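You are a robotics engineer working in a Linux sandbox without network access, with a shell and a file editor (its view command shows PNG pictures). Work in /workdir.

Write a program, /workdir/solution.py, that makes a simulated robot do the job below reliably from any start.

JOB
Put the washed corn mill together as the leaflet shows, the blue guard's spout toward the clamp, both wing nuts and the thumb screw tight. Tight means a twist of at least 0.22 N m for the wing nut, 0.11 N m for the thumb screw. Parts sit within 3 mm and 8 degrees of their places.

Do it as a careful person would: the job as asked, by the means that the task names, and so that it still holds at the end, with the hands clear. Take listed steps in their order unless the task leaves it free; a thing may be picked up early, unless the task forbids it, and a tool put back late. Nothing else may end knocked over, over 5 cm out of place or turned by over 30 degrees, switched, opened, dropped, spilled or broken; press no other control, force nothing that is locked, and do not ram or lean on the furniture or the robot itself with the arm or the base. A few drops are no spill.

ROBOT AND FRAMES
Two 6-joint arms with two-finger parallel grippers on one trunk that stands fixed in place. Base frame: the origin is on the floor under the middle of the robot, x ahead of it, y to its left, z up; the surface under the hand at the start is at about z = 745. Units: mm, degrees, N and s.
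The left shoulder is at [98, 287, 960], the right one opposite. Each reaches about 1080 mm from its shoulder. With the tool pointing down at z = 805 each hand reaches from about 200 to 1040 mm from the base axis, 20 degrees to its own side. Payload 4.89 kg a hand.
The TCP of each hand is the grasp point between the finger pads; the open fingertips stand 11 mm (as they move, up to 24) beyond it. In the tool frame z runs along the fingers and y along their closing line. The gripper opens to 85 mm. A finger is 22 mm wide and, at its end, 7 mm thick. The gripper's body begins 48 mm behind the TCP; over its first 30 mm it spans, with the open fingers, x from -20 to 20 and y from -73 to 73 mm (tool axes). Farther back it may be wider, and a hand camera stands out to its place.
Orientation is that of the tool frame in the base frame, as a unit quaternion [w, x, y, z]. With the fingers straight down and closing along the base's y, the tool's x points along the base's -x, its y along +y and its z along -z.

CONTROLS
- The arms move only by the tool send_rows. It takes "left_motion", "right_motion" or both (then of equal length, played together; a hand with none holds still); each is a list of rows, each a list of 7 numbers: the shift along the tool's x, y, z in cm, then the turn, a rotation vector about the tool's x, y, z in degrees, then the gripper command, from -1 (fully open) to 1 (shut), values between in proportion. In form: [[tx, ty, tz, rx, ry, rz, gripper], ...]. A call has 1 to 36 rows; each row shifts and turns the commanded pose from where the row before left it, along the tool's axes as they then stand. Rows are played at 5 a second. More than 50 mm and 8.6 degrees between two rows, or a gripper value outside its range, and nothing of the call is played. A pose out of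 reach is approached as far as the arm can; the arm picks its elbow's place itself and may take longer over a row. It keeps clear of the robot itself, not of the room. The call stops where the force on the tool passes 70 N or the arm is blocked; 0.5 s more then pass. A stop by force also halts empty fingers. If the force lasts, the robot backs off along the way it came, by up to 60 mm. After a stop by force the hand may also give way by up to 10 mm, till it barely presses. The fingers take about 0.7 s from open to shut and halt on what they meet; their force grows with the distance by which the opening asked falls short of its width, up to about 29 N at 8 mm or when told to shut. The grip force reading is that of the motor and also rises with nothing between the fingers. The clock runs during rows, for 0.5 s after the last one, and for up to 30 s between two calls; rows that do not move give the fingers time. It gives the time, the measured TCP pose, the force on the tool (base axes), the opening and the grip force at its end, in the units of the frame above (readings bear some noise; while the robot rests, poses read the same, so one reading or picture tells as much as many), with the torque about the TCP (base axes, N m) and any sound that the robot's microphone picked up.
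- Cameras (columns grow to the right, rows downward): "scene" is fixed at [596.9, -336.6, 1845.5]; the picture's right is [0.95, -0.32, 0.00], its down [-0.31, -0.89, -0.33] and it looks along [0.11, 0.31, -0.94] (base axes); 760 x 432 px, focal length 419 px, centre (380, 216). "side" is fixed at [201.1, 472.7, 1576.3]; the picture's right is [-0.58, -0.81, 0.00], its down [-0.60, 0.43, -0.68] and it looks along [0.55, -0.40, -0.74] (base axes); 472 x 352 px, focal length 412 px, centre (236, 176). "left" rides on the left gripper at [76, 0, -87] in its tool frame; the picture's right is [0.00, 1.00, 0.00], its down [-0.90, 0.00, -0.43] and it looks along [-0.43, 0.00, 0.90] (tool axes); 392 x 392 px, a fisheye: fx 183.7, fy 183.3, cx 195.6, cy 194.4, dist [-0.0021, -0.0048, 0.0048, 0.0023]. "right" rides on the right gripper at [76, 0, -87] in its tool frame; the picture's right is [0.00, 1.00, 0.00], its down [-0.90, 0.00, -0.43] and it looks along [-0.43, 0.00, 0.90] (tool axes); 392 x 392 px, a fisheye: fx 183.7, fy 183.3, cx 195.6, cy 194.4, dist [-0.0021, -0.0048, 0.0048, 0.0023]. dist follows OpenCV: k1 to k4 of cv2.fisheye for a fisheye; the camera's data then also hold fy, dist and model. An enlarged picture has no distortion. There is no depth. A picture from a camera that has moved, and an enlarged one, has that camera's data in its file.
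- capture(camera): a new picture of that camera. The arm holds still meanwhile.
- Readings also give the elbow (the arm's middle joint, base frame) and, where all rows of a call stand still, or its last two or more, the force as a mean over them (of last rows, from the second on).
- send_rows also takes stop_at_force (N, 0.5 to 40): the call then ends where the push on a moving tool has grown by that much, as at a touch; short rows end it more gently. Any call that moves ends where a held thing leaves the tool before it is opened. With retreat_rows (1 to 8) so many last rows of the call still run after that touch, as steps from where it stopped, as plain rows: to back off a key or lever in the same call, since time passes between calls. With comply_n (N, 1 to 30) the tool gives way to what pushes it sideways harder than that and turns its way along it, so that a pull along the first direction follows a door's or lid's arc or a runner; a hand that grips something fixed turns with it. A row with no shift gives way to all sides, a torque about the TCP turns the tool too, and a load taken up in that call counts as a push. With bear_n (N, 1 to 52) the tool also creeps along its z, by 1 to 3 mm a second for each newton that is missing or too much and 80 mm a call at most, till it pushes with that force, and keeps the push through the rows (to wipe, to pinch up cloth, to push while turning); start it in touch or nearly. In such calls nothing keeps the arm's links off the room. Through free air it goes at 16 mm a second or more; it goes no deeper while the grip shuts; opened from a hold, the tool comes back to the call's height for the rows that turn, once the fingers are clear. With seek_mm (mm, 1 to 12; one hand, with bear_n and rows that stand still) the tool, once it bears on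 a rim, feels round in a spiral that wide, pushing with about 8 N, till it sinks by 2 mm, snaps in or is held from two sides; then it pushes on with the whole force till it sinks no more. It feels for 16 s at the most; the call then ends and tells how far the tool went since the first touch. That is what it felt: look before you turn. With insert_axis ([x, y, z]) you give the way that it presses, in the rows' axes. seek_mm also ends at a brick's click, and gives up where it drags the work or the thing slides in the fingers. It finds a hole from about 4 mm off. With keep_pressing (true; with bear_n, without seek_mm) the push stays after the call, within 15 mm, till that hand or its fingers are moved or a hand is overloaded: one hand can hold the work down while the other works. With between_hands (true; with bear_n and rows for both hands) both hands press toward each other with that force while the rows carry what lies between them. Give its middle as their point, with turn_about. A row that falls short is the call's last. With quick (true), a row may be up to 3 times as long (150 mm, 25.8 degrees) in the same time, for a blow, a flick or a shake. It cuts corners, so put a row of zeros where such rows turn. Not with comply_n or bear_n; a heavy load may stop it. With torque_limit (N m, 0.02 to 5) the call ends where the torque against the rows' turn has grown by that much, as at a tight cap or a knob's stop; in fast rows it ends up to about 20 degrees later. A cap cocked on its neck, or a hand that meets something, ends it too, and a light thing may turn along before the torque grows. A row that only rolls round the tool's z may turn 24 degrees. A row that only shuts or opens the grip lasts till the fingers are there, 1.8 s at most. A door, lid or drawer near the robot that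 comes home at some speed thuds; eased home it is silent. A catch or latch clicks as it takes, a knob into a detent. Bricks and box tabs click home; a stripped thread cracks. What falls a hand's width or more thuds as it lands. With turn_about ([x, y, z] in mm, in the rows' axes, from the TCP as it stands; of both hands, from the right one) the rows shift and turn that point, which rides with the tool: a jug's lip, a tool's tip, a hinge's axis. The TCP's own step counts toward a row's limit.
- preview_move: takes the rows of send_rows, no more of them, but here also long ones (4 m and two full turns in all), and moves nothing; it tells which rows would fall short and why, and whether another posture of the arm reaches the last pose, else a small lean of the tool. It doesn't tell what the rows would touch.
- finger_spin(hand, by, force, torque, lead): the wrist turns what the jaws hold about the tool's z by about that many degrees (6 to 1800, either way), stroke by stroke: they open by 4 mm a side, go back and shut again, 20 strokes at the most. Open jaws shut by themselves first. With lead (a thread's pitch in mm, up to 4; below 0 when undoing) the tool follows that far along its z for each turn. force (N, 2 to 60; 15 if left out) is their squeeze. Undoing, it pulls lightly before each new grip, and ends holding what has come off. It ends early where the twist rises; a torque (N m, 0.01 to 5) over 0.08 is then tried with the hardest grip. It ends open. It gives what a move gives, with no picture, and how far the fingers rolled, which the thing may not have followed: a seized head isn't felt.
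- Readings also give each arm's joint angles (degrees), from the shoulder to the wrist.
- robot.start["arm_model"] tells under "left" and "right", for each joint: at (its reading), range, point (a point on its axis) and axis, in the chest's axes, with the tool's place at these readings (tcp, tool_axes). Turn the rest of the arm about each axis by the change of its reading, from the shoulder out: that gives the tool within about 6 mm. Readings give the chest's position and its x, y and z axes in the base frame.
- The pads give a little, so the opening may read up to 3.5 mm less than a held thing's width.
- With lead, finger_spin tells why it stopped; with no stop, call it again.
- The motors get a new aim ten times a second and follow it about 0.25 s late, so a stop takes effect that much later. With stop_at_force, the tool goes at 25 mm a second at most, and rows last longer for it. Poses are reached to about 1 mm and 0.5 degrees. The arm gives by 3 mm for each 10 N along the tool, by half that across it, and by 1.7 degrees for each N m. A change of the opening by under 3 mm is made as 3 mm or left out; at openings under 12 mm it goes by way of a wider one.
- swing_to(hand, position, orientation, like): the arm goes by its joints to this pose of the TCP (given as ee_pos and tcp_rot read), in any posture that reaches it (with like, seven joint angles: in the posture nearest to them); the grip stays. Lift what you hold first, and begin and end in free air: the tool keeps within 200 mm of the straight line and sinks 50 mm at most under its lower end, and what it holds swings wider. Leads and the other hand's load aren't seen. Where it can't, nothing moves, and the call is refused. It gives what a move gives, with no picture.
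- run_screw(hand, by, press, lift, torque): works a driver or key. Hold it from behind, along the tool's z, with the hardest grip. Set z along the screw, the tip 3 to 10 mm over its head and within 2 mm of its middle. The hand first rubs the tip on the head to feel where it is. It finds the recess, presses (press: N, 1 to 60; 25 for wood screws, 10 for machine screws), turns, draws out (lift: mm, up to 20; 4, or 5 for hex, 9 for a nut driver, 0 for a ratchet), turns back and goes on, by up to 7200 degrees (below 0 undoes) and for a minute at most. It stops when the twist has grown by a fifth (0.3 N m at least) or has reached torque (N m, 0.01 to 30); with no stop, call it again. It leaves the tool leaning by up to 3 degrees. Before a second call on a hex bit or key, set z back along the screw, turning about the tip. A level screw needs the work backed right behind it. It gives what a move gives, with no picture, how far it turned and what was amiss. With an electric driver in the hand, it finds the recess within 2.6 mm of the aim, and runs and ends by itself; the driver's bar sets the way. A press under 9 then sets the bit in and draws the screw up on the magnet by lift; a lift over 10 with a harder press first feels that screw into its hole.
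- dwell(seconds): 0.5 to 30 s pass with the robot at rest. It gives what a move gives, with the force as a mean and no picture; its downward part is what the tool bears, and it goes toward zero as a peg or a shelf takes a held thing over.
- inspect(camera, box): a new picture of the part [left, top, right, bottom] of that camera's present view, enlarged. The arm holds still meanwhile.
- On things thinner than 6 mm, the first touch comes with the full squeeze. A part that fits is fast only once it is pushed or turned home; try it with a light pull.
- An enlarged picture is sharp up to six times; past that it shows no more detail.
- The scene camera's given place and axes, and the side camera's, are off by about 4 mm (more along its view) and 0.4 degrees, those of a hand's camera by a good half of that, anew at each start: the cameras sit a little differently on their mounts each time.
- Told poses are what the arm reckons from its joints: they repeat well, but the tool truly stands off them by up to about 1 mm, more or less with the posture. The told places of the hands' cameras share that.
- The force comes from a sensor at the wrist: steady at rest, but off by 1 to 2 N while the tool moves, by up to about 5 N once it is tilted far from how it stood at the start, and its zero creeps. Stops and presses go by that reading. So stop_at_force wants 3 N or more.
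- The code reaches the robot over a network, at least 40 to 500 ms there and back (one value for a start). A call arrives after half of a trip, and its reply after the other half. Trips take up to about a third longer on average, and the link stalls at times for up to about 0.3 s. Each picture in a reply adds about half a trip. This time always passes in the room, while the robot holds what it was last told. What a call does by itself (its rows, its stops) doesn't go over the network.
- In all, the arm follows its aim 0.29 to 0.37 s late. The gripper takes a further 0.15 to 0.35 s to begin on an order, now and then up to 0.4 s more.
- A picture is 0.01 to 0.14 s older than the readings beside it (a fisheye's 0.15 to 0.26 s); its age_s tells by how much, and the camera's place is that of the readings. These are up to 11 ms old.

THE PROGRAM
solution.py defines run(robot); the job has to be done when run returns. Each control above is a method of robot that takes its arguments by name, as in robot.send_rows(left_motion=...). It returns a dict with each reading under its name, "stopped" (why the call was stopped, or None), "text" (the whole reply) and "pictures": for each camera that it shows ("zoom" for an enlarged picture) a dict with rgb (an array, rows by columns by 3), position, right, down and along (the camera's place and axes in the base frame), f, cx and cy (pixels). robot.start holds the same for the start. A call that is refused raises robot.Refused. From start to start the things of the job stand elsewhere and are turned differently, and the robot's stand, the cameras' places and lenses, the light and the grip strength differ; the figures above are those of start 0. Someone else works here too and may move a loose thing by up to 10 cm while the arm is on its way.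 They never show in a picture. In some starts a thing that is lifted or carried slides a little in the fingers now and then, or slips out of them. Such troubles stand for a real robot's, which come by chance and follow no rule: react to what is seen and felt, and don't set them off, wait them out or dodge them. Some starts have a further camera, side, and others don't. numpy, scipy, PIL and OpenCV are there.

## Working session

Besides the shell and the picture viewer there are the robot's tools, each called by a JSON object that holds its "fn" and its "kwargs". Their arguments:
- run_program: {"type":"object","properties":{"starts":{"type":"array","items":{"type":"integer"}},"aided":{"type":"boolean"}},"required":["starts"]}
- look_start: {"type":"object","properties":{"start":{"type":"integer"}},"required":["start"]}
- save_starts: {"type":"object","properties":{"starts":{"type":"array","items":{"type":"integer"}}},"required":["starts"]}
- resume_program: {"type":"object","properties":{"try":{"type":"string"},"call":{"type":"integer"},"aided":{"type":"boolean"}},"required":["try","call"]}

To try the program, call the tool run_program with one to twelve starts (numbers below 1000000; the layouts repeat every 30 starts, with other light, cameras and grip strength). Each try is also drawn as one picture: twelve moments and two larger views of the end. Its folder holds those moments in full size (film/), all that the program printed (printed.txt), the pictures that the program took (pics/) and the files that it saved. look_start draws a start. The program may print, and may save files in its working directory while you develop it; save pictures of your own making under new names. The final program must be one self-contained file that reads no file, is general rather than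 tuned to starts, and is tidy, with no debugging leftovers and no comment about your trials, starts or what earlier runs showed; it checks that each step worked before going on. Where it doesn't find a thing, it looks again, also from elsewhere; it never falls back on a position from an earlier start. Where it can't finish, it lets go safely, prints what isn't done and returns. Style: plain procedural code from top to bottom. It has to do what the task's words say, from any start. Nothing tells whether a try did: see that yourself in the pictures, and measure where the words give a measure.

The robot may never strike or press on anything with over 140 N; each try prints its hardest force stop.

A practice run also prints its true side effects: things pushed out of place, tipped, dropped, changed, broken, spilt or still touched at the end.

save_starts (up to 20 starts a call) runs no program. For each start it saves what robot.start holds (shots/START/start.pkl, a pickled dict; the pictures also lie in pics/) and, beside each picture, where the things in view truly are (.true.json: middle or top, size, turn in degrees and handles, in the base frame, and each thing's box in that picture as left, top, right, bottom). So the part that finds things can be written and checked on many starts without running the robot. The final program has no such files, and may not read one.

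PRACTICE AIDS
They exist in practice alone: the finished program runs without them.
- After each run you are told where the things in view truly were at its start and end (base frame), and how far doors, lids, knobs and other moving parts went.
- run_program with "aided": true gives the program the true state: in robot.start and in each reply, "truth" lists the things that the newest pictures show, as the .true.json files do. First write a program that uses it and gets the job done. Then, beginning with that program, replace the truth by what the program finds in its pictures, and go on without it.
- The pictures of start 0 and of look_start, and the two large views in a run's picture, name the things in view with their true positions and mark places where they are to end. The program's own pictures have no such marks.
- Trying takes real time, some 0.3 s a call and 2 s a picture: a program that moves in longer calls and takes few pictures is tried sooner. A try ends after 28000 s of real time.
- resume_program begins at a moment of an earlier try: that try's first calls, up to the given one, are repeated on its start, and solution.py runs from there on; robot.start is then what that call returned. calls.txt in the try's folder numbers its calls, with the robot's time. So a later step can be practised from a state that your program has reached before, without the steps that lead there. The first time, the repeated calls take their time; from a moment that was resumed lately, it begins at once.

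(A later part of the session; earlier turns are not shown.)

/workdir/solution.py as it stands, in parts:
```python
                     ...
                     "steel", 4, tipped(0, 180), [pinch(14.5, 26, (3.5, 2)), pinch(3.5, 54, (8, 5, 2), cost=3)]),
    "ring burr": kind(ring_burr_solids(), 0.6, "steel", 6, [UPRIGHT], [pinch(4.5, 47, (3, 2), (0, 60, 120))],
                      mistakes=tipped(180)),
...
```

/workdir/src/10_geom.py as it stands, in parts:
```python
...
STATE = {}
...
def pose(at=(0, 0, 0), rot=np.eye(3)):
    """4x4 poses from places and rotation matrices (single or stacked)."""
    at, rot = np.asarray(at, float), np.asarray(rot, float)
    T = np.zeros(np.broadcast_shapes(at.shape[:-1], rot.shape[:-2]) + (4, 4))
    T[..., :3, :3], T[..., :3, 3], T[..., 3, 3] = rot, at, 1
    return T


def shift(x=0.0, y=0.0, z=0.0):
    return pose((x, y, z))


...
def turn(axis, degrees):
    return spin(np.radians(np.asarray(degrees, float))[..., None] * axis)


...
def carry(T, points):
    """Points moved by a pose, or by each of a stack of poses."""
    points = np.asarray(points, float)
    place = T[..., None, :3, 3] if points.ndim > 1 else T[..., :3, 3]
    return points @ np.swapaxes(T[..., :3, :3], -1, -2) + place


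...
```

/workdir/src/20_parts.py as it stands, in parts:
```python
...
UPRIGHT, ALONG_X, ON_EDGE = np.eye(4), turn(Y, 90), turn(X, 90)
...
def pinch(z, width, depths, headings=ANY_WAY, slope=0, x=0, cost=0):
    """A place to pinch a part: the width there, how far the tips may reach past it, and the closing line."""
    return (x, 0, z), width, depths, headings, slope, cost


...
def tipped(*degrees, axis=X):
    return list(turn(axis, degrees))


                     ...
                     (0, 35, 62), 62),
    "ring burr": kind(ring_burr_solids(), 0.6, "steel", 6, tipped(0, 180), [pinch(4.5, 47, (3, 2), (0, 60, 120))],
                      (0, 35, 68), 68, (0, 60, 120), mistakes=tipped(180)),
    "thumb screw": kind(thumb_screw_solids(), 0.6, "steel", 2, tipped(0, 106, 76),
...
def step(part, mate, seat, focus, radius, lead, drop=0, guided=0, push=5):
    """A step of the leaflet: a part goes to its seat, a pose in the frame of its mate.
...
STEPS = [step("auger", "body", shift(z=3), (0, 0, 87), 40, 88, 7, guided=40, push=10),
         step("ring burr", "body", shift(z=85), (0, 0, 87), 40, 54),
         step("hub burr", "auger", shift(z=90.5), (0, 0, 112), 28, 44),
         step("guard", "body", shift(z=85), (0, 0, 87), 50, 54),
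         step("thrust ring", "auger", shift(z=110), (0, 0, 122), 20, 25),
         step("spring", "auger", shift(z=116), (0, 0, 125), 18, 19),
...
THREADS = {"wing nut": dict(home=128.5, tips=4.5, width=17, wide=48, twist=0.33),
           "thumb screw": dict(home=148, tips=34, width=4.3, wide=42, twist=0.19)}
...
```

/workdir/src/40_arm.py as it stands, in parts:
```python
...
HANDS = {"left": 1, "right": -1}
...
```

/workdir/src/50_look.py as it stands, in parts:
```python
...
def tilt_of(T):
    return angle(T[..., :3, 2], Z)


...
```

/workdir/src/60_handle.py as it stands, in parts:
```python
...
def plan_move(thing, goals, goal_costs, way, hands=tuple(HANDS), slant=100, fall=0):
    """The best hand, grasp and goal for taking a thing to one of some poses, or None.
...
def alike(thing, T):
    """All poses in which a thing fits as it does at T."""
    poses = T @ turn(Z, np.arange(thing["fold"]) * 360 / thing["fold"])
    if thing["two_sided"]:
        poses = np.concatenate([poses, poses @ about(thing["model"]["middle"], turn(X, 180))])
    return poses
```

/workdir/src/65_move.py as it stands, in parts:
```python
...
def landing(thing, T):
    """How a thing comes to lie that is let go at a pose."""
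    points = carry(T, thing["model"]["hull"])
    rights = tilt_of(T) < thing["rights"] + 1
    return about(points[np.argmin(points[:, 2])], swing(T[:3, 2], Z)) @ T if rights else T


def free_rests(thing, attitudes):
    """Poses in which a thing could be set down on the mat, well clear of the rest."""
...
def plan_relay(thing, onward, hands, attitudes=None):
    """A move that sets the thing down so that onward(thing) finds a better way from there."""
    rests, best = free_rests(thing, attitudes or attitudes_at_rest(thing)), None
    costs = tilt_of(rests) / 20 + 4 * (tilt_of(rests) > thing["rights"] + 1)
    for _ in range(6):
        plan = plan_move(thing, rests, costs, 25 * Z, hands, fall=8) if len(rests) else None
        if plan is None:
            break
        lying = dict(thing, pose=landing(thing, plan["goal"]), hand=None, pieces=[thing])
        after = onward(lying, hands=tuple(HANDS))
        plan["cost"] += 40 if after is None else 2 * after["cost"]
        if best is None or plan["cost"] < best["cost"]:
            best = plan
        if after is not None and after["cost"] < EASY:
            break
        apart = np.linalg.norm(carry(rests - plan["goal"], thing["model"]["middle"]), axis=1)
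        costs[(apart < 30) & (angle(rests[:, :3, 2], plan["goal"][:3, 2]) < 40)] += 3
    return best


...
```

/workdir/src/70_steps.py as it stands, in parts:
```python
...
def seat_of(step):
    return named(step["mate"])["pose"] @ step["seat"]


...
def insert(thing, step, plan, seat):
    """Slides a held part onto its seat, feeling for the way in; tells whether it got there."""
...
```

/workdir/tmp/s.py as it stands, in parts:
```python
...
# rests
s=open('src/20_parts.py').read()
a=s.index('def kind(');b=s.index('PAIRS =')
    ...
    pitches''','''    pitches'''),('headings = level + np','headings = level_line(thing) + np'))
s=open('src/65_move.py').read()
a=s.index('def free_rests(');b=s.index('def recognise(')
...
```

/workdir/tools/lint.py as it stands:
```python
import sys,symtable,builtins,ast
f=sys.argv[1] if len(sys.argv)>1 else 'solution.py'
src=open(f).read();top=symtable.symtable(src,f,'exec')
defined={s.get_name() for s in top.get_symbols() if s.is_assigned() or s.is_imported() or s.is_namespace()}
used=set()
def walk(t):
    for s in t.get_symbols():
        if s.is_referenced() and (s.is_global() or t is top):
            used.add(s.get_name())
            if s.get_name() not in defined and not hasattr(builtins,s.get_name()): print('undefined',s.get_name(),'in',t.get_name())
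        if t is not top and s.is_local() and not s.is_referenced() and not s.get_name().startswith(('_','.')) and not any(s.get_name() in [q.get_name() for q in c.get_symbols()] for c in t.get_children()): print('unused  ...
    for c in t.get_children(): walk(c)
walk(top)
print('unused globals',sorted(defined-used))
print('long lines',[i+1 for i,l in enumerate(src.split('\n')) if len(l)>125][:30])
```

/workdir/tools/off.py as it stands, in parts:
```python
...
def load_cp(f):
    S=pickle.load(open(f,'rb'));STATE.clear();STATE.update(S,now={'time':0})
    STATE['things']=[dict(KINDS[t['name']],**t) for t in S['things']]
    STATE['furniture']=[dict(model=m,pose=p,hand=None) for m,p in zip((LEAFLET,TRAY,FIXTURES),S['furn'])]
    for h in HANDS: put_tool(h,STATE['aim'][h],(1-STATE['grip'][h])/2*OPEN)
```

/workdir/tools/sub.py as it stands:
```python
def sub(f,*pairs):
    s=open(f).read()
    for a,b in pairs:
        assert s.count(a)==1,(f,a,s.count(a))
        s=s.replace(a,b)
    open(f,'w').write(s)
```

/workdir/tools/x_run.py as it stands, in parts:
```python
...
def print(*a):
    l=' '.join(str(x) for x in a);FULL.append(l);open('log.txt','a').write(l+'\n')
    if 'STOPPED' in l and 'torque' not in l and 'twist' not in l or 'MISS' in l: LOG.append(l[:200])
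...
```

```bash
cd /workdir && cat src/68_body.py src/70_steps.py src/75_threads.py src/80_run.py; cat tools/x_aid.py tools/x_run.py tools/off.py tools/build.py
```

```text
# ---------------------------------------------------------------- standing the body where it can be worked on

HOPPER_ROOM = skin_of([box(60, 190, -50, 50, 10, 220)], 20)


def reach_over(hand, points):
    """Joint slack of a hand that points straight down at points."""
    return slack(hand, pose(points) @ turn(Z, heading(points - shoulder(hand))) @ DOWN)


def least_gap(tree, poses, points):
    return tree.query(carry(poses, points), distance_upper_bound=100)[0].min(-1).clip(0, 100)


def workable(poses, spare):
    """Which poses of the body let the hands turn its nuts and screw, and leave room for the hopper."""
    feet = carry(inv(STATE["bench"]) @ poses, [(0, 0, 0), (-86, 30, 0), (-86, -30, 0), (-135, 0, 0)])
    good = np.all(np.abs(feet[..., :2]) < MAT_HALF - [[26], [2], [2], [0]], (1, 2))
    for hand, spots in (("left", [(0, y, z) for y in STUDS for z in (140, 200)]),
                        ("right", [(0, 0, 240), (110, 0, 70)])):
        good &= reach_over(hand, carry(poses, spots)).min(1) > spare
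    fixed = KDTree(obstacles(STATE["things"]))
    good[good] = least_gap(fixed, poses[good], HOPPER_ROOM) > 14 + spare / 2
    return good


def plan_body(body):
    """A short clear way, as low as may be, to a workable pose of the body: the plan, and the height."""
    x, y, yaw = np.mgrid[-120:61:15, -200:201:20, 0:360:15].reshape(3, -1)
    goals = STATE["bench"] @ pose(np.c_[x, y, 0 * x]) @ turn(Z, yaw)
    goals = goals[workable(goals, 14)]
    others, points = KDTree(obstacles([body])), thin(body["model"]["rough"], 12)
    marks = [(0, 0, 0), (-140, 0, 0)]
    far = np.linalg.norm(carry(goals, marks) - carry(body["pose"], marks), axis=-1).sum(1)
    gaps = least_gap(others, goals, points)
    costs = far / 200 + 60 / (gaps + 1) + (carry(inv(STATE["bench"]), goals[:, :3, 3])[:, 0] / 120) ** 2
    order = np.argsort(costs)
    order = order[gaps[order] > 15]
    needed = min(least_gap(others, body["pose"], points) - 2, 14)
    for height in (0, 25, 50, 100):
        ways = ((k, np.array(straight(body["pose"], goals[k], 12))) for k in order[:400])
        clear = list(islice((k for k, way in ways if least_gap(others, shift(z=height) @ way, points).min() > needed), 12))
        plan = plan_move(body, goals[clear], costs[clear], 12 * Z, slant=20) if clear else None
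        if plan is not None:
            return plan, height
    raise RuntimeError("there is no room to stand the body")


def stand_body(body):
    """Shifts the body, just off the mat, if it stands out of reach or with its socket blocked."""
    for _ in range(5):
        if workable(body["pose"][None], 6)[0]:
            return
        plan, height = plan_body(body)
        hand = plan["hand"]
        trace("plan", body, plan)
        if pick(body, plan, (height + 10) * Z):
            goal = plan["goal"] @ inv(body["grip"])
            if glide(hand, shift(z=height + 10) @ goal, 20) and body["hand"]:
                glide(hand, goal, 8)
            let_go(hand, plan["wide_there"])
        locate(body, hand, tool_of(hand))
    raise RuntimeError("the body could not be stood within reach")
# ---------------------------------------------------------------- fitting a part

# Tries for a part that lands on a rim: mm along the line of sight, across it, and round the part's edge.
PROBES = [(0, 0, 0), (1.6, 0, 0), (-1.6, 0, 0), (0, 0, 1.5), (0, 0, -1.5), (3.2, 0, 0), (-3.2, 0, 0),
          (0, 1.5, 0), (0, -1.5, 0), (4.8, 0, 0), (-4.8, 0, 0), (0, 0, 4), (0, 0, -4)]
PLAIN = 0.42  # the share of its edges that shows a part among those of the mill


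def place_mill(T):
    """Notes a new pose of the body, and of all that is fitted to it."""
    named("body")["pose"] = T
    for thing in STATE["things"]:
        if thing["seat"] is not None:
            thing["pose"] = T @ thing["seat"]


def locate_mill():
    body = named("body")
    locate(body, nearer_hand(middle_of(body)))
    place_mill(body["pose"])


def seat_of(step):
    return named(step["mate"])["pose"] @ step["seat"]


def bring(thing, step):
    """Brings a part to just before its seat; gives the plan, or None."""
    def onward(part, hands):
        fits = dict(thing, fold=24) if thing["name"] in THREADS else thing
        way = (step["lead"] - step["drop"] + 12) * seat_of(step)[:3, 2]
        return plan_move(part, alike(fits, seat_of(step) @ shift(z=step["drop"])), 0, way, hands)

    for _ in range(3):
        plan = fetch(thing, onward)
        grip, plan["variant"] = thing["grip"], inv(seat_of(step) @ shift(z=step["drop"])) @ plan["goal"]
        if not travel(plan["hand"], seat_of(step) @ shift(z=step["lead"] + 12) @ plan["variant"] @ inv(grip)):
            return None
        if in_hand(thing) and np.linalg.norm(rotvec(inv(grip) @ thing["grip"])) < 0.15:
            return plan
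    return None


def insert(thing, step, plan, seat):
    """Slides a held part onto its seat, feeling for the way in; tells whether it got there."""
    hand, clear = plan["hand"], shift(z=step["lead"] + 3)
    along = unit(carry(inv(seat), (tool_of(hand) @ STATE["lens"][hand])[:3, 3]) * [1, 1, 0])
    keyed = thing["fold"] < 24 and thing["name"] not in THREADS
    for k, (ahead, aside, around) in enumerate(p for p in PROBES if keyed or not p[2]):
        if k % 4 == 1 and not in_hand(thing):
            return False
        place = seat @ pose(ahead * along + aside * np.cross(Z, along))
        hold = turn(Z, np.degrees(around / thing["model"]["radius"])) @ plan["variant"] @ inv(thing["grip"])
        if not glide(hand, place @ clear @ hold):
            return False
        trim(hand)
        glide(hand, place @ shift(z=step["drop"] or -1.5) @ hold, 1.6, stop_at_force=step["push"])
        height = carry(inv(seat) @ thing["pose"] @ inv(plan["variant"]), (0, 0, 0))[2]
        trace("probe", hand, k, height)
        if not thing["hand"] or height < max(step["drop"] + 3, step["guided"]):
            return bool(thing["hand"])
        glide(hand, pose((step["lead"] + 3 - height) * seat[:3, 2]) @ STATE["aim"][hand], 10)
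    return False


def seated(thing, seat, hand):
    """Looks how a part has come to lie; tells whether that is on its seat, a pose in the body's frame."""
    body, middle = named("body"), thing["model"]["middle"]
    thing.update(pose=body["pose"] @ seat, seat=None)
    part = patch(thing, (0, 0, 112), 28) if thing["name"] == "auger" else dict(thing, pieces=[thing])
    views = look_at(hand, part, 2, tool_of(hand), spare=55)
    if len(views) < 2:
        return False
    T = refine(body["model"], body["pose"], covered(views, body), CLOSING_IN, SLIDING)
    length, share = agreement(body["model"], T, covered(views, body))
    trace("mill", body, T, length, share)
    if length > 150 and share > PLAIN:
        place_mill(T)
    seat, hidden = body["pose"] @ seat, covered(views, part)
    starts = [seat @ shift(z=z) @ turn(Z, a) for z in range(0, 43, 3) for a in range(-36, 49, 12)]
    starts.sort(key=lambda T: -agreement(part["model"], T, hidden, 1.0)[0])
    fits = [track(dict(part, pose=T), views) for T in (seat, twirl(part, seat, views), *starts[:2])]
    if max(share for _, share in fits) < PLAIN:
        fits += [track(dict(part, pose=seat @ shift(z=z) @ about(middle, turn(axis, 20))), views, off=8)
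                 for z in (6, 20) for axis in (X, Y, -X, -Y)]
    T, share = max(fits, key=lambda result: result[1])
    trace("check", part, views, T, share, inv(seat) @ T)
    if share < PLAIN:
        search(thing)
        return False
    thing["pose"], off = T, inv(seat) @ T
    if (abs(off[2, 3]) > 2.8 or np.linalg.norm(off[:2, 3]) > 3.5 or tilt_of(off) > 7.5
            or thing["fold"] == 1 and abs(heading(off[:3, 0])) > 5):
        return False
    thing["seat"] = inv(body["pose"]) @ seat @ turn(Z, heading(off[:3, 0]))
    place_mill(body["pose"])
    return True


def press_hopper(hand):
    """Pushes the hopper's rim with the sides of the fingers till its shoulder meets the socket."""
    body = named("body")["pose"]
    poses = body @ shift(150, 0, 50) @ turn(Z, [0, 180]) @ DOWN @ shift(z=-finger_tip(70))
    before = poses[np.argmax(slack(hand, poses))]
    set_fingers(hand, 70)
    if travel(hand, shift(z=60) @ before):
        if glide(hand, before, 5, stop_at_force=6):
            glide(hand, pose(-12.5 * body[:3, 0]) @ before, 0.8, stop_at_force=13)
            glide(hand, before, 2)
        glide(hand, shift(z=60) @ STATE["aim"][hand])


def fit(thing, step):
    """Puts a part on its seat, and makes sure that it is there."""
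    blind = False
    for _ in range(6):
        plan = bring(thing, step)
        mate = patch(named(step["mate"]), step["focus"], step["radius"])
        aimed_well = plan is not None and (sight(plan["hand"], mate, step["radius"] > 25) or blind)
        if aimed_well and thing["hand"] and insert(thing, step, plan, mate["pose"] @ step["seat"]):
            let_go(plan["hand"], plan["wide_there"])
            if thing["name"] == "hopper":
                press_hopper(plan["hand"])
        elif thing["hand"]:
            set_down(thing)
            locate_mill()
            blind = plan is not None and not aimed_well
            continue
        elif np.linalg.norm((middle_of(thing) - seat_of(step)[:3, 3])[:2]) > 70:
            continue
        seat = inv(named("body")["pose"]) @ seat_of(step) @ (UPRIGHT if plan is None else plan["variant"])
        if seated(thing, seat, nearer_hand(middle_of(thing)) if plan is None else plan["hand"]):
            return
    raise RuntimeError(f"the {thing['name']} would not go on")
# ---------------------------------------------------------------- tightening


def roll(hand, degrees, step, sink=0.0, **options):
    """Turns the tool about its axis while it sinks along it."""
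    share = np.linspace(0, 1, int(abs(degrees) / step) + 2)[1:]
    return play(hand, list(STATE["aim"][hand] @ turn(Z, degrees * share) @ pose(sink * share[:, None] * Z)), **options)


def twist_of(hand):
    return STATE["now"][hand + "_wrist_torque"][2]


def run_down(hand, thread, strokes):
    """Turns what stands between the fingers by half turns; tells whether it came tight.

    It is pressed lightly at first, and turned slowly near the end, in small steps once it resists."""
    level, idle = STATE["aim"][hand][2, 3], [twist_of(hand)]
    for stroke in range(strokes + 6):
        set_fingers(hand, 0)
        if abs(opening_of(hand) - thread["width"]) > 3.5:
            trace("missed", opening_of(hand))
            return False
        twists, wary = [0], 0
        for _ in range(50):
            left = joints(hand, STATE["aim"][hand])[5] + 90
            if left < (-60 if wary > 0 else 1):
                break
            if wary > 0:
                free = roll(hand, 3, 4)
            elif stroke < strokes - 4:
                free = roll(hand, left, 23, PITCH / 2 + 1, torque_limit=0.15)
            else:
                free = roll(hand, left, 6, PITCH / 2, torque_limit=0.13)
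            twists.append(twist_of(hand) - np.median(idle))
            wary = 4 if not free or twists[-1] > 0.09 else wary - 1
            if min(twists[-2:]) > thread["twist"]:
                trace("tight", stroke, strokes, np.array(twists), np.median(idle))
                return True
        trace("stroke", hand, stroke, twists)
        set_fingers(hand, thread["wide"])
        roll(hand, -180, 23, STATE["aim"][hand][2, 3] - level)
        idle.append(twist_of(hand))
    return False


def tighten(thing, home):
    """Takes a nut or screw from above and runs it down to its home, a pose in the body's frame."""
    thread = THREADS[thing["name"]]
    rise = (inv(named("body")["pose"] @ home) @ thing["pose"])[2, 3]
    tips = thread["tips"] - min(rise, 8)

    def grasp_poses():
        level = pose(thing["pose"][:3, 3]) @ turn(Z, heading(thing["pose"][:3, 0]) + np.array([0, 180]))
        return level @ shift(z=tips + finger_tip(thread["width"])) @ DOWN

    hand = max(HANDS, key=lambda hand: reach_over(hand, grasp_poses()[0, :3, 3] + BACK_OFF * Z))
    k = np.argmin(np.abs(joints(hand, grasp_poses())[:, 5] - 20))
    set_fingers(hand, thread["wide"])
    tight = False
    if travel(hand, shift(z=BACK_OFF) @ grasp_poses()[k]):
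        if centre(hand, thing) and glide(hand, grasp_poses()[k], 5, stop_at_force=8):
            tight = run_down(hand, thread, max(int(2 * rise / PITCH), 0))
        let_go(hand, thread["wide"])
    else:
        locate_mill()
    yaw = heading((inv(named("body")["pose"]) @ tool_of(hand))[:3, 0])
    return seated(thing, home @ turn(Z, yaw), hand) and tight


def fasten(thing, step):
    """Puts a nut or screw on its thread and makes it tight."""
    for attempt in range(4):
        home = inv(named("body")["pose"]) @ seat_of(step)
        home = shift(*home[:2, 3], THREADS[thing["name"]]["home"])
        if attempt == 0 or np.linalg.norm((middle_of(thing) - seat_of(step)[:3, 3])[:2]) > 5:
            fit(thing, step)
        if tighten(thing, home):
            return
    raise RuntimeError(f"the {thing['name']} would not come tight")
# ---------------------------------------------------------------- the job


def begin(robot):
    start = robot.start
    STATE.clear()
    STATE.update(robot=robot, now=start, pads={}, parked=set(), grip=dict.fromkeys(HANDS, -1.0),
                 mount=dict.fromkeys([*HANDS, "scene"], np.eye(4)), fisheye=start["pictures"])
    STATE["mat colour"] = {}
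    STATE["aim"] = {hand: tool_of(hand) for hand in HANDS}
    STATE["lens"] = {hand: inv(tool_of(hand)) @ make_view(start["pictures"][hand], hand)["told"] for hand in HANDS}
    STATE["things"] = [{**kind, "name": name, "pose": None, "hand": None, "seat": None, "not at": [], "tried": []}
                       for name, kind in KINDS.items() for _ in range(2 if name in PAIRS else 1)]
    ahead = shift(850, 0, TABLE_TOP + MAT_THICK)
    furnish(ahead, ahead @ shift(250), TALLEST)


def do_step(step):
    thing = next(t for t in STATE["things"] if t["name"] == step["part"] and t["seat"] is None)
    if thing["name"] in THREADS:
        fasten(thing, step)
    else:
        fit(thing, step)


def stand_clear():
    """Sets down whatever is still held, and takes both hands off the bench."""
    for hand in HANDS:
        if held_by(hand):
            set_down(held_by(hand))
    for hand in HANDS:
        if held_by(hand) is None:
            park(hand)


def run(robot):
    begin(robot)
    steps = list(STEPS)
    try:
        survey()
        stand_body(named("body"))
        while steps:
            do_step(steps[0])
            print("Fitted:", steps.pop(0)["part"])
    except (RuntimeError, robot.Refused) as trouble:
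        print(f"Stopped: {trouble}. Not done:", ", ".join(step["part"] for step in steps))
    stand_clear()
# ---- practice harness
import pickle, time
np.set_printoptions(precision=2, suppress=True, linewidth=200)
NAMES={'mill body':'body','auger':'auger','ring burr':'ring burr','hub burr':'hub burr','meal guard':'guard','thrust ring':'thrust ring','mill spring':'spring','thrust cup':'cup','spacer sleeve':'sleeve','mill yoke':'yoke','fibre washer':'washer','wing nut':'wing nut','mill hopper':'hopper'}
def show(T): return '%s yaw %.1f tilt %.1f'%(T[:3,3],heading(T[:3,0]),tilt_of(T))
def rd(h,tag=''):
    r=STATE['now'];print('   %.1f'%r['time'],tag,r[h+'_ee_pos'],'F',r[h+'_ft_force'],'M',r[h+'_wrist_torque'],'open',r[h+'_opening'],'|',(r['stopped'] or '')[:90])
def txt():
    t=' / '.join(l for l in STATE['now']['text'].split('\n') if not l.startswith(('left_','right_','chest','time','left joints allow','right joints allow')))
    if t: print('      TEXT',t)
def diff(t,T,R=np.eye(3)): return '%s %s'%((carry(T,t['model']['middle'])-middle_of(t))@R,np.degrees(rotvec(T@inv(t['pose']))).round(1)@R)
def trace(tag,*a):
    t='%6.1f %-7s'%(STATE['now']['time'],tag)
    if tag in('locate','centre','check'):
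        th,V,T,s=a[:4];print(t,th['name'],show(T) if tag=='locate' else '','off '+show(a[4]) if tag=='check' else 'moved '+diff(th,T),'share %.2f'%s,len(V),'snap',STATE.get('n',0)+1);snap(tag+' '+th['name'],V,[dict(th,pose=T,pieces=pieces_of(th),load=th)])
    elif tag=='mill':
        th,T,l,s=a;print(t,diff(th,T),'%.0f %.2f'%(l,s))
    elif tag=='probe': rd(a[0],'probe %d height %.1f'%a[1:])
    elif tag=='stroke': print(t,a[1],'z %.1f'%tool_of(a[0])[2,3],'open',opening_of(a[0]),np.array(a[2][1:]))
    elif tag=='held':
        th,V,T,S,sh=a;R=tool_of(th['hand'])[:3,:3];print(t,diff(th,T,R),'shown',diff(dict(th,pose=T),S,R),'%.2f'%sh);snap(tag,V,[dict(th,pose=T,pieces=[th])],True)
    elif tag=='slid':
        th,V,B,T,sh,sl=a;R=tool_of(th['hand'])[:3,:3]
        if sl or sh<SEEN or STATE.get('loud'): print(t,diff(dict(th,pose=B),T,R),'%.2f'%sh,sl);snap(tag,V,[dict(th,pose=T,pieces=[th])],True)
    elif tag=='plan':
        th,p=a;print(t,th['name'],p and '%s pick %s place %s wide %.0f %.0f cost %.1f'%(p['hand'],show(th['pose']@p['hold']),show(p['goal']@p['hold']),p['wide'],p['wide_there'],p['cost']))
    elif tag=='option':
        if len(a[0]['mistakes'])==1: print(t,'tilt %.0f length %.0f share %.2f'%(tilt_of(a[1]),a[2],a[3]))
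    elif tag=='furniture': pass
    elif tag=='merit':
        th,T,sc,sh,al=a
        if STATE.get('loud'): print(t,th['name'],show(pose(carry(T,th['model']['middle']),T[:3,:3])),'score %.2f share %.2f aloft %.1f'%(sc,sh,al))
    elif tag in('overview','scanned'):
        pickle.dump(dict(views=[{k:v for k,v in w.items() if k not in('tone','masks','distances')} for w in a[0]],mount=STATE['mount'],bench=STATE['bench'],leaflet=STATE['furniture'][0]['pose'],body=STATE['things'][0]['pose'],truth=STATE['robot'].start.get('truth')),open(tag+'.pkl','wb'))
        print(t,'bench',show(STATE['bench']),'leaflet',show(inv(STATE['bench'])@STATE['furniture'][0]['pose']))
    elif tag=='shut': rd(a[0],'shut off %s want %.1f'%(a[1],a[2]))
    else: print(t,*a)
def begin_aided(robot):
    s=robot.start
    STATE.update(robot=Counted(robot),now=s,mount={h:np.eye(4) for h in HANDS},pads={},parked=set(),things=[],grip={h:-1.0 for h in HANDS},fisheye={h:s['pictures'][h] for h in HANDS})
    STATE['aim']={h:tool_of(h) for h in HANDS}
    STATE['lens']={h:inv(tool_of(h))@make_view(s['pictures'][h],h)['told'] for h in HANDS}
    for t in s['truth']:
        if t['name'] in NAMES:
            k=KINDS[NAMES[t['name']]];R=turn(Z,t['yaw'])
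            if t['name']=='mill hopper':R=turn(X,91)
            if t['name']=='auger' and t['tilt']>45:R=turn(Z,t['yaw']-90)@turn(Y,90)
            STATE['things'].append(dict(k,**{'not at':[]},name=NAMES[t['name']],hand=None,pose=pose(t['centre'])@R@pose(-k['model']['middle'])))
    w=max([t for t in STATE['things'] if t['name']=='washer'],key=lambda t:t['pose'][1,3])
    B=STATE['bench']=pose([w['pose'][0,3]+110,w['pose'][1,3]-270,754])
    STATE['furniture']=[dict(model=m,pose=p,hand=None) for m,p in ((LEAFLET,B@shift(185,-25,-9)),(FIXTURES,B),(TRAY,B))]
def get(name,k=0): return [t for t in STATE['things'] if t['name']==name][k]
def snap(tag,views,things,held=False):
    ims=[]
    for v in views:
        im=v['rgb'].copy()
        for t in things:
            w=v if held else covered([v],t)[0];k=seen_edges(t['model'],t['pose'],w)
            if len(k):
                P,_,_,m=edge_offsets(t['model'],t['pose'],w,k,.3)
                for p,mm in zip(project(w,P)[::2],m[::2]): cv2.circle(im,(int(round(p[0]*16)),int(round(p[1]*16))),9,(0,255,0) if mm>.4 else (0,255,255),-1,cv2.LINE_AA,4)
        cv2.putText(im,'%.0f '%STATE['now']['time']+tag,(3,385),0,.45,(255,255,0),1);ims.append(im)
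    for im in ims:
        STATE['n']=STATE.get('n',0)+1;cv2.imwrite('snap%03d.jpg'%STATE['n'],im[...,::-1])
SPENT={}
class Counted:
    def __init__(s,robot,n=0): s.robot=robot;s.n=n;s.start=robot.start;s.Refused=robot.Refused;s.last=None
    def __getattr__(s,k):
        f=getattr(s.robot,k)
        def call(**a):
            s.n+=1;s.last=k;t0=time.time();r=f(**a);SPENT[k]=SPENT.get(k,0)+time.time()-t0
            if r.get('stopped') and 'stop_at_force' not in a: print('   call',s.n,'STOPPED',r['stopped'][:200])
            return r
        return call
def checkpoint(name):
    R=STATE['robot']
    if R.last=='inspect': rest('left',1)
    S={k:v for k,v in STATE.items() if k not in('robot','now','furniture','things','last','pads')}
    S['things']=[{a:b for a,b in t.items() if a not in KINDS['body']} for t in STATE['things']];S['furn']=[t['pose'] for t in STATE['furniture']];S['calls']=R.n
    S['fisheye']={h:dict(v,rgb=np.zeros(v['rgb'].shape[:2]+(0,))) for h,v in S['fisheye'].items() if h in HANDS}
    pickle.dump(S,open('cp_%s.pkl'%name,'wb'));print('CHECKPOINT',name,'call',R.n,'t',STATE['now']['time'])
def restore(robot):
    import base64
    S=pickle.loads(base64.b64decode(SAVED));STATE.update(S,robot=Counted(robot,S['calls']),now=robot.start,n=0)
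    STATE['things']=[dict(KINDS[t['name']],**t) for t in S['things']]
    STATE['furniture']=[dict(model=m,pose=p,hand=None) for m,p in zip((LEAFLET,TRAY,FIXTURES),S['furn'])]
def against_truth():
    out=[]
    for t in STATE['things']:
        e=-1 if t['pose'] is None else min([np.linalg.norm(middle_of(t)-u['centre']) for u in STATE['robot'].start.get('truth',[]) if NAMES.get(u['name'])==t['name']]+[99])
        out.append('%s %s'%(t['name'][:5],'MISS' if e<0 else '%.0f/%.0f'%(e,tilt_of(t['pose']))))
    print(' | '.join(out))
def carry_on(first):
    try:
        for k in range(first,len(STEPS)):
            if k>first or 'SAVED' not in globals(): checkpoint('%02d'%k)
            do_step(STEPS[k]);print('%6.1f FITTED'%STATE['now']['time'],k,STEPS[k]['part'])
    except (RuntimeError,STATE['robot'].Refused) as e: print('STOPPED',repr(e))
    stand_clear()
def summary():
    for l in LOG: real_print(l)
T0=time.time();real_print=print;LOG=[];FULL=[]
def print(*a):
    l=' '.join(str(x) for x in a);FULL.append(l);open('log.txt','a').write(l+'\n')
    if 'STOPPED' in l and 'torque' not in l and 'twist' not in l or 'MISS' in l: LOG.append(l[:200])
def run(robot):
    import traceback
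    try:
        if 'SAVED' in globals():
            restore(robot);first=sum(t['seat'] is not None for t in STATE['things'])
        else:
            begin(Counted(robot));survey();against_truth();checkpoint('survey');first=0
        if first==0: stand_body(named('body'))
        carry_on(first)
    except Exception:
        print('STOPPED');LOG.append(traceback.format_exc());print(LOG[-1])
    summary();real_print('fitted',sum(t['seat'] is not None for t in STATE['things']),'picks',[len(t['tried']) for t in STATE['things']],'t',STATE['now']['time'],'calls',STATE['robot'].n,'cpu %.0f wall %.0f in calls'%(time.process_time(),time.time()-T0),{k:round(v) for k,v in SPENT.items()})
# offline: load src + harness with a checkpoint
import glob,pickle,sys
exec('\n\n'.join(open(f).read() for f in sorted(glob.glob('/workdir/src/*.py'))+['/workdir/tools/x_aid.py']))
def put_tool(h,T,opening=None):
    q=Rotation.from_matrix(T[:3,:3]).as_quat();STATE['now'][h+'_ee_pos']=T[:3,3].tolist();STATE['now'][h+'_tcp_rot']=[q[3],*q[:3]];STATE['aim'][h]=T
    if opening is not None: STATE['now'][h+'_opening']=opening
def load_cp(f):
    S=pickle.load(open(f,'rb'));STATE.clear();STATE.update(S,now={'time':0})
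    STATE['things']=[dict(KINDS[t['name']],**t) for t in S['things']]
    STATE['furniture']=[dict(model=m,pose=p,hand=None) for m,p in zip((LEAFLET,TRAY,FIXTURES),S['furn'])]
    for h in HANDS: put_tool(h,STATE['aim'][h],(1-STATE['grip'][h])/2*OPEN)
import sys,glob,base64,pickle
args=sys.argv[1:];tail=''
for a in [a for a in args if a.endswith('.pkl')]:
    args.remove(a);b=open(a,'rb').read();tail='\nSAVED=%r\n'%base64.b64encode(b);print('resume at call',pickle.loads(b)['calls'])
files=sorted(glob.glob('/workdir/src/*.py'))+args
open('/workdir/solution.py','w').write('\n\n'.join(open(f).read() for f in files)+tail)
```

```bash
cd /workdir && cat tools/sub.py && ./py - <<'E'
import sys;sys.path.insert(0,'tools')
from sub import sub
sub('src/20_parts.py',('''"steel", 6, tipped(0, 180), [pinch(4.5, 47''','''"steel", 6, [UPRIGHT], [pinch(4.5, 47'''))
E
ls runs | tail -20; ls runs/035_start2 | grep cp; ls runs/036_start7 | grep cp; cat py; nproc; free -m
```

```text
def sub(f,*pairs):
    s=open(f).read()
    for a,b in pairs:
        assert s.count(a)==1,(f,a,s.count(a))
        s=s.replace(a,b)
    open(f,'w').write(s)
032_start9
033_start9
034_start3
034_start9
035_start0
035_start1
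035_start2
035_start4
036_start10
036_start11
036_start13
036_start15
036_start17
036_start19
036_start2
036_start4
036_start5
036_start6
036_start7
036_start8
cp_00.pkl
cp_01.pkl
cp_02.pkl
cp_03.pkl
cp_04.pkl
cp_05.pkl
cp_06.pkl
cp_survey.pkl
cp_00.pkl
cp_01.pkl
cp_02.pkl
cp_03.pkl
cp_04.pkl
cp_05.pkl
cp_06.pkl
cp_07.pkl
cp_08.pkl
cp_09.pkl
cp_10.pkl
cp_11.pkl
cp_12.pkl
cp_13.pkl
cp_survey.pkl
#!/bin/bash
OMP_NUM_THREADS=1 OPENBLAS_NUM_THREADS=1 PYTHONPATH=$PYTHONPATH:/workdir/tools exec python3 "$@"
2
               total        used        free      shared  buff/cache   available
Mem:            3984         337        3524          13         348        3647
Swap:              0           0           0
```

```bash
cd /workdir && cat > tmp/r1.py <<'E'
exec(open('tools/off.py').read())
import time
def onward_for(thing,step):
    def onward(part,hands):
        fits=dict(thing,fold=24) if thing['name'] in THREADS else thing
        way=(step['lead']-step['drop']+12)*seat_of(step)[:3,2]
        return plan_move(part,alike(fits,seat_of(step)@shift(z=step['drop'])),0,way,hands)
    return onward
def rest_on(thing,xy,R):
    T=R@pose(-thing['model']['middle']);T=shift(z=-carry(T,thing['model']['hull'])[:,2].min())@T
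    return pose((*xy,STATE['bench'][2,3]))@T
def chain(cp,k,R,xy=None,label=''):
    load_cp(cp);step=STEPS[k]
    thing=next(t for t in STATE['things'] if t['name']==step['part'] and t['seat'] is None)
    if xy is None:
        r=free_rests(thing,[UPRIGHT]);xy=r[0][:2,3]
    thing['pose']=rest_on(thing,xy,R);on=onward_for(thing,step);out=[];t0=time.time()
    for i in range(5):
        p=on(thing,tuple(HANDS))
        if p: out.append('FIT %.1f'%p['cost']);break
        p=plan_relay(thing,on,tuple(HANDS))
        if not p: out.append('NONE');break
        out.append('%s pick %.0f place %.0f tilt %.0f up %.1f'%(p['hand'][0],180-tilt_of(thing['pose']@p['hold']),180-tilt_of(p['goal']@p['hold']),tilt_of(p['goal']),p['above'][2,3]))
        thing['pose']=landing(thing,p['goal'])
    print(step['part'],label,'tilt %.0f'%tilt_of(R),np.round(xy),'|',' > '.join(out),'| %.0fs'%(time.time()-t0),flush=True)
if __name__=='__main__':
    C='runs/036_start7/cp_%02d.pkl'
    chain('runs/035_start2/cp_06.pkl',6,turn(X,178),(1005,-393.5))
    for k,Rs in ((6,[turn(X,180),turn(X,90)]),(13,[turn(X,180),turn(X,122),turn(Z,90)@turn(X,122),turn(X,90)]),(1,[turn(X,180)]),(2,[turn(X,180),turn(X,137)]),(3,[turn(X,180)]),(9,[turn(Y,95),turn(Z,90)@turn(Y,95)]),(4,[turn(X,90)]),(5,[turn(X,90)])):
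        for R in Rs: chain(C%k,k,R)
E
timeout 560 ./py tmp/r1.py
```

```text
cup  tilt 178 [1005. -394.] | r pick 44 place 45 tilt 90 up 0.2 > FIT 6.0 | 25s
cup  tilt 180 [ 835. -330.] | r pick 45 place 45 tilt 90 up 0.0 > FIT 5.2 | 22s
cup  tilt 90 [ 835. -330.] | FIT 5.9 | 0s
wing nut  tilt 180 [875. 370.] | l pick 60 place 2 tilt 122 up 0.0 > l pick 2 place 2 tilt 122 up 0.0 > l pick 2 place 2 tilt 122 up 0.0 > l pick 2 place 2 tilt 122 up 0.0 > l pick 2 place 2 tilt 122 up 0.0 | 16s
wing nut  tilt 122 [875. 370.] | l pick 32 place 58 tilt 32 up 0.0 > FIT 0.9 | 0s
wing nut  tilt 122 [875. 370.] | l pick 2 place 2 tilt 122 up 0.0 > l pick 2 place 2 tilt 122 up 0.0 > l pick 2 place 2 tilt 122 up 0.0 > l pick 2 place 2 tilt 122 up 0.0 > l pick 2 place 2 tilt 122 up 0.0 | 5s
wing nut  tilt 90 [875. 370.] | FIT 7.5 | 0s
ring burr  tilt 180 [735. 150.] | NONE | 1s
hub burr  tilt 180 [795. 370.] | l pick 45 place 73 tilt 62 up 0.0 > FIT 0.9 | 3s
hub burr  tilt 137 [795. 370.] | l pick 63 place 19 tilt 62 up 0.0 > FIT 1.2 | 6s
guard  tilt 180 [826. 170.] | l pick 45 place 77 tilt 58 up 0.0 > FIT 1.5 | 1s
yoke  tilt 95 [815. 370.] | l pick 5 place 68 tilt 22 up 0.0 > FIT 1.2 | 1s
yoke  tilt 95 [815. 370.] | l pick 5 place 68 tilt 22 up 0.0 > FIT 1.5 | 1s
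thrust ring  tilt 90 [ 735. -370.] | FIT 4.9 | 0s
spring  tilt 90 [ 835. -330.] | r pick 30 place 20 tilt 40 up 0.0 > FIT 0.9 | 12s
```

```bash
cd /workdir && ./py - <<'E'
from sub import sub
sub('src/20_parts.py',('''[pinch(4.5, 47, (3, 2), (0, 60, 120))],
                      (0, 35, 68), 68,''','''[pinch(4.5, 47, (3, 2, 0.5), (0, 60, 120))],
                      (0, 35, 72), 72,'''))
sub('src/65_move.py',('''    costs = tilt_of(rests) / 20 + 4 * (tilt_of(rests) > thing["rights"] + 1)
''','''    rights = tilt_of(rests) < thing["rights"] + 1
    costs = tilt_of(rests) / 20 + 4 * ~rights
'''),('''        plan["cost"] += 40 if after is None else 2 * after["cost"]
''','''        if after is None and rights.any():
            after = plan_move(lying, rests[rights], 20, 25 * Z, fall=8)
        plan["cost"] += 80 if after is None else 2 * after["cost"]
'''))
E
cat > tmp/r2.py <<'E'
exec(open('tmp/r1.py').read().split("if __name__")[0])
C='runs/036_start7/cp_%02d.pkl'
for k,Rs in ((13,[turn(X,180),turn(Z,90)@turn(X,180),turn(Z,90)@turn(X,122),turn(Z,-90)@turn(X,122)]),(1,[turn(X,180),turn(Z,30)@turn(X,180)])):
    for R in Rs: chain(C%k,k,R)
for R in (turn(X,106),turn(Z,90)@turn(X,106),UPRIGHT): chain(C%13,14,R)
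for R in (turn(X,72),turn(Z,90)@turn(X,72),turn(Z,180)@turn(X,72),turn(X,180)): chain(C%13,15,R)
E
timeout 560 ./py tmp/r2.py
```

```text
wing nut  tilt 180 [875. 370.] | l pick 60 place 2 tilt 122 up 0.0 > l pick 32 place 58 tilt 32 up 0.0 > FIT 0.8 | 12s
wing nut  tilt 180 [875. 370.] | l pick 45 place 13 tilt 122 up 2.0 > l pick 32 place 58 tilt 32 up 0.0 > FIT 0.8 | 66s
wing nut  tilt 122 [875. 370.] | l pick 2 place 2 tilt 122 up 0.0 > l pick 32 place 58 tilt 32 up 0.0 > FIT 0.8 | 2s
wing nut  tilt 122 [875. 370.] | l pick 32 place 58 tilt 32 up 0.0 > FIT 0.9 | 0s
ring burr  tilt 180 [735. 150.] | l pick 45 place 63 tilt 72 up 0.0 > FIT 1.1 | 1s
ring burr  tilt 180 [735. 150.] | l pick 45 place 63 tilt 72 up 0.0 > FIT 1.1 | 1s
thumb screw  tilt 106 [ 835. -350.] | FIT 9.4 | 0s
thumb screw  tilt 106 [ 835. -350.] | FIT 8.9 | 0s
thumb screw  tilt 0 [ 835. -350.] | FIT 0.9 | 0s
hopper  tilt 72 [835. 190.] | FIT 3.3 | 2s
hopper  tilt 72 [835. 190.] | l pick 3 place 3 tilt 72 up 0.0 > FIT 4.3 | 33s
hopper  tilt 72 [835. 190.] | FIT 3.1 | 2s
hopper  tilt 180 [835. 190.] | l pick 60 place 50 tilt 72 up 0.0 > FIT 3.0 | 12s
```

```bash
cd /workdir && ./py tools/build.py tools/x_aid.py tools/x_run.py; ./py tools/lint.py | grep -v "unused local"
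```

```text
undefined SAVED in restore
unused globals ['begin_aided', 'get', 'run', 'txt']
long lines [865, 1019, 1286, 1308, 1917, 1920, 1922, 1924, 1928, 1934, 1937, 1939, 1945, 1947, 1953, 1961, 1974, 1992, 2003, 2032]
```

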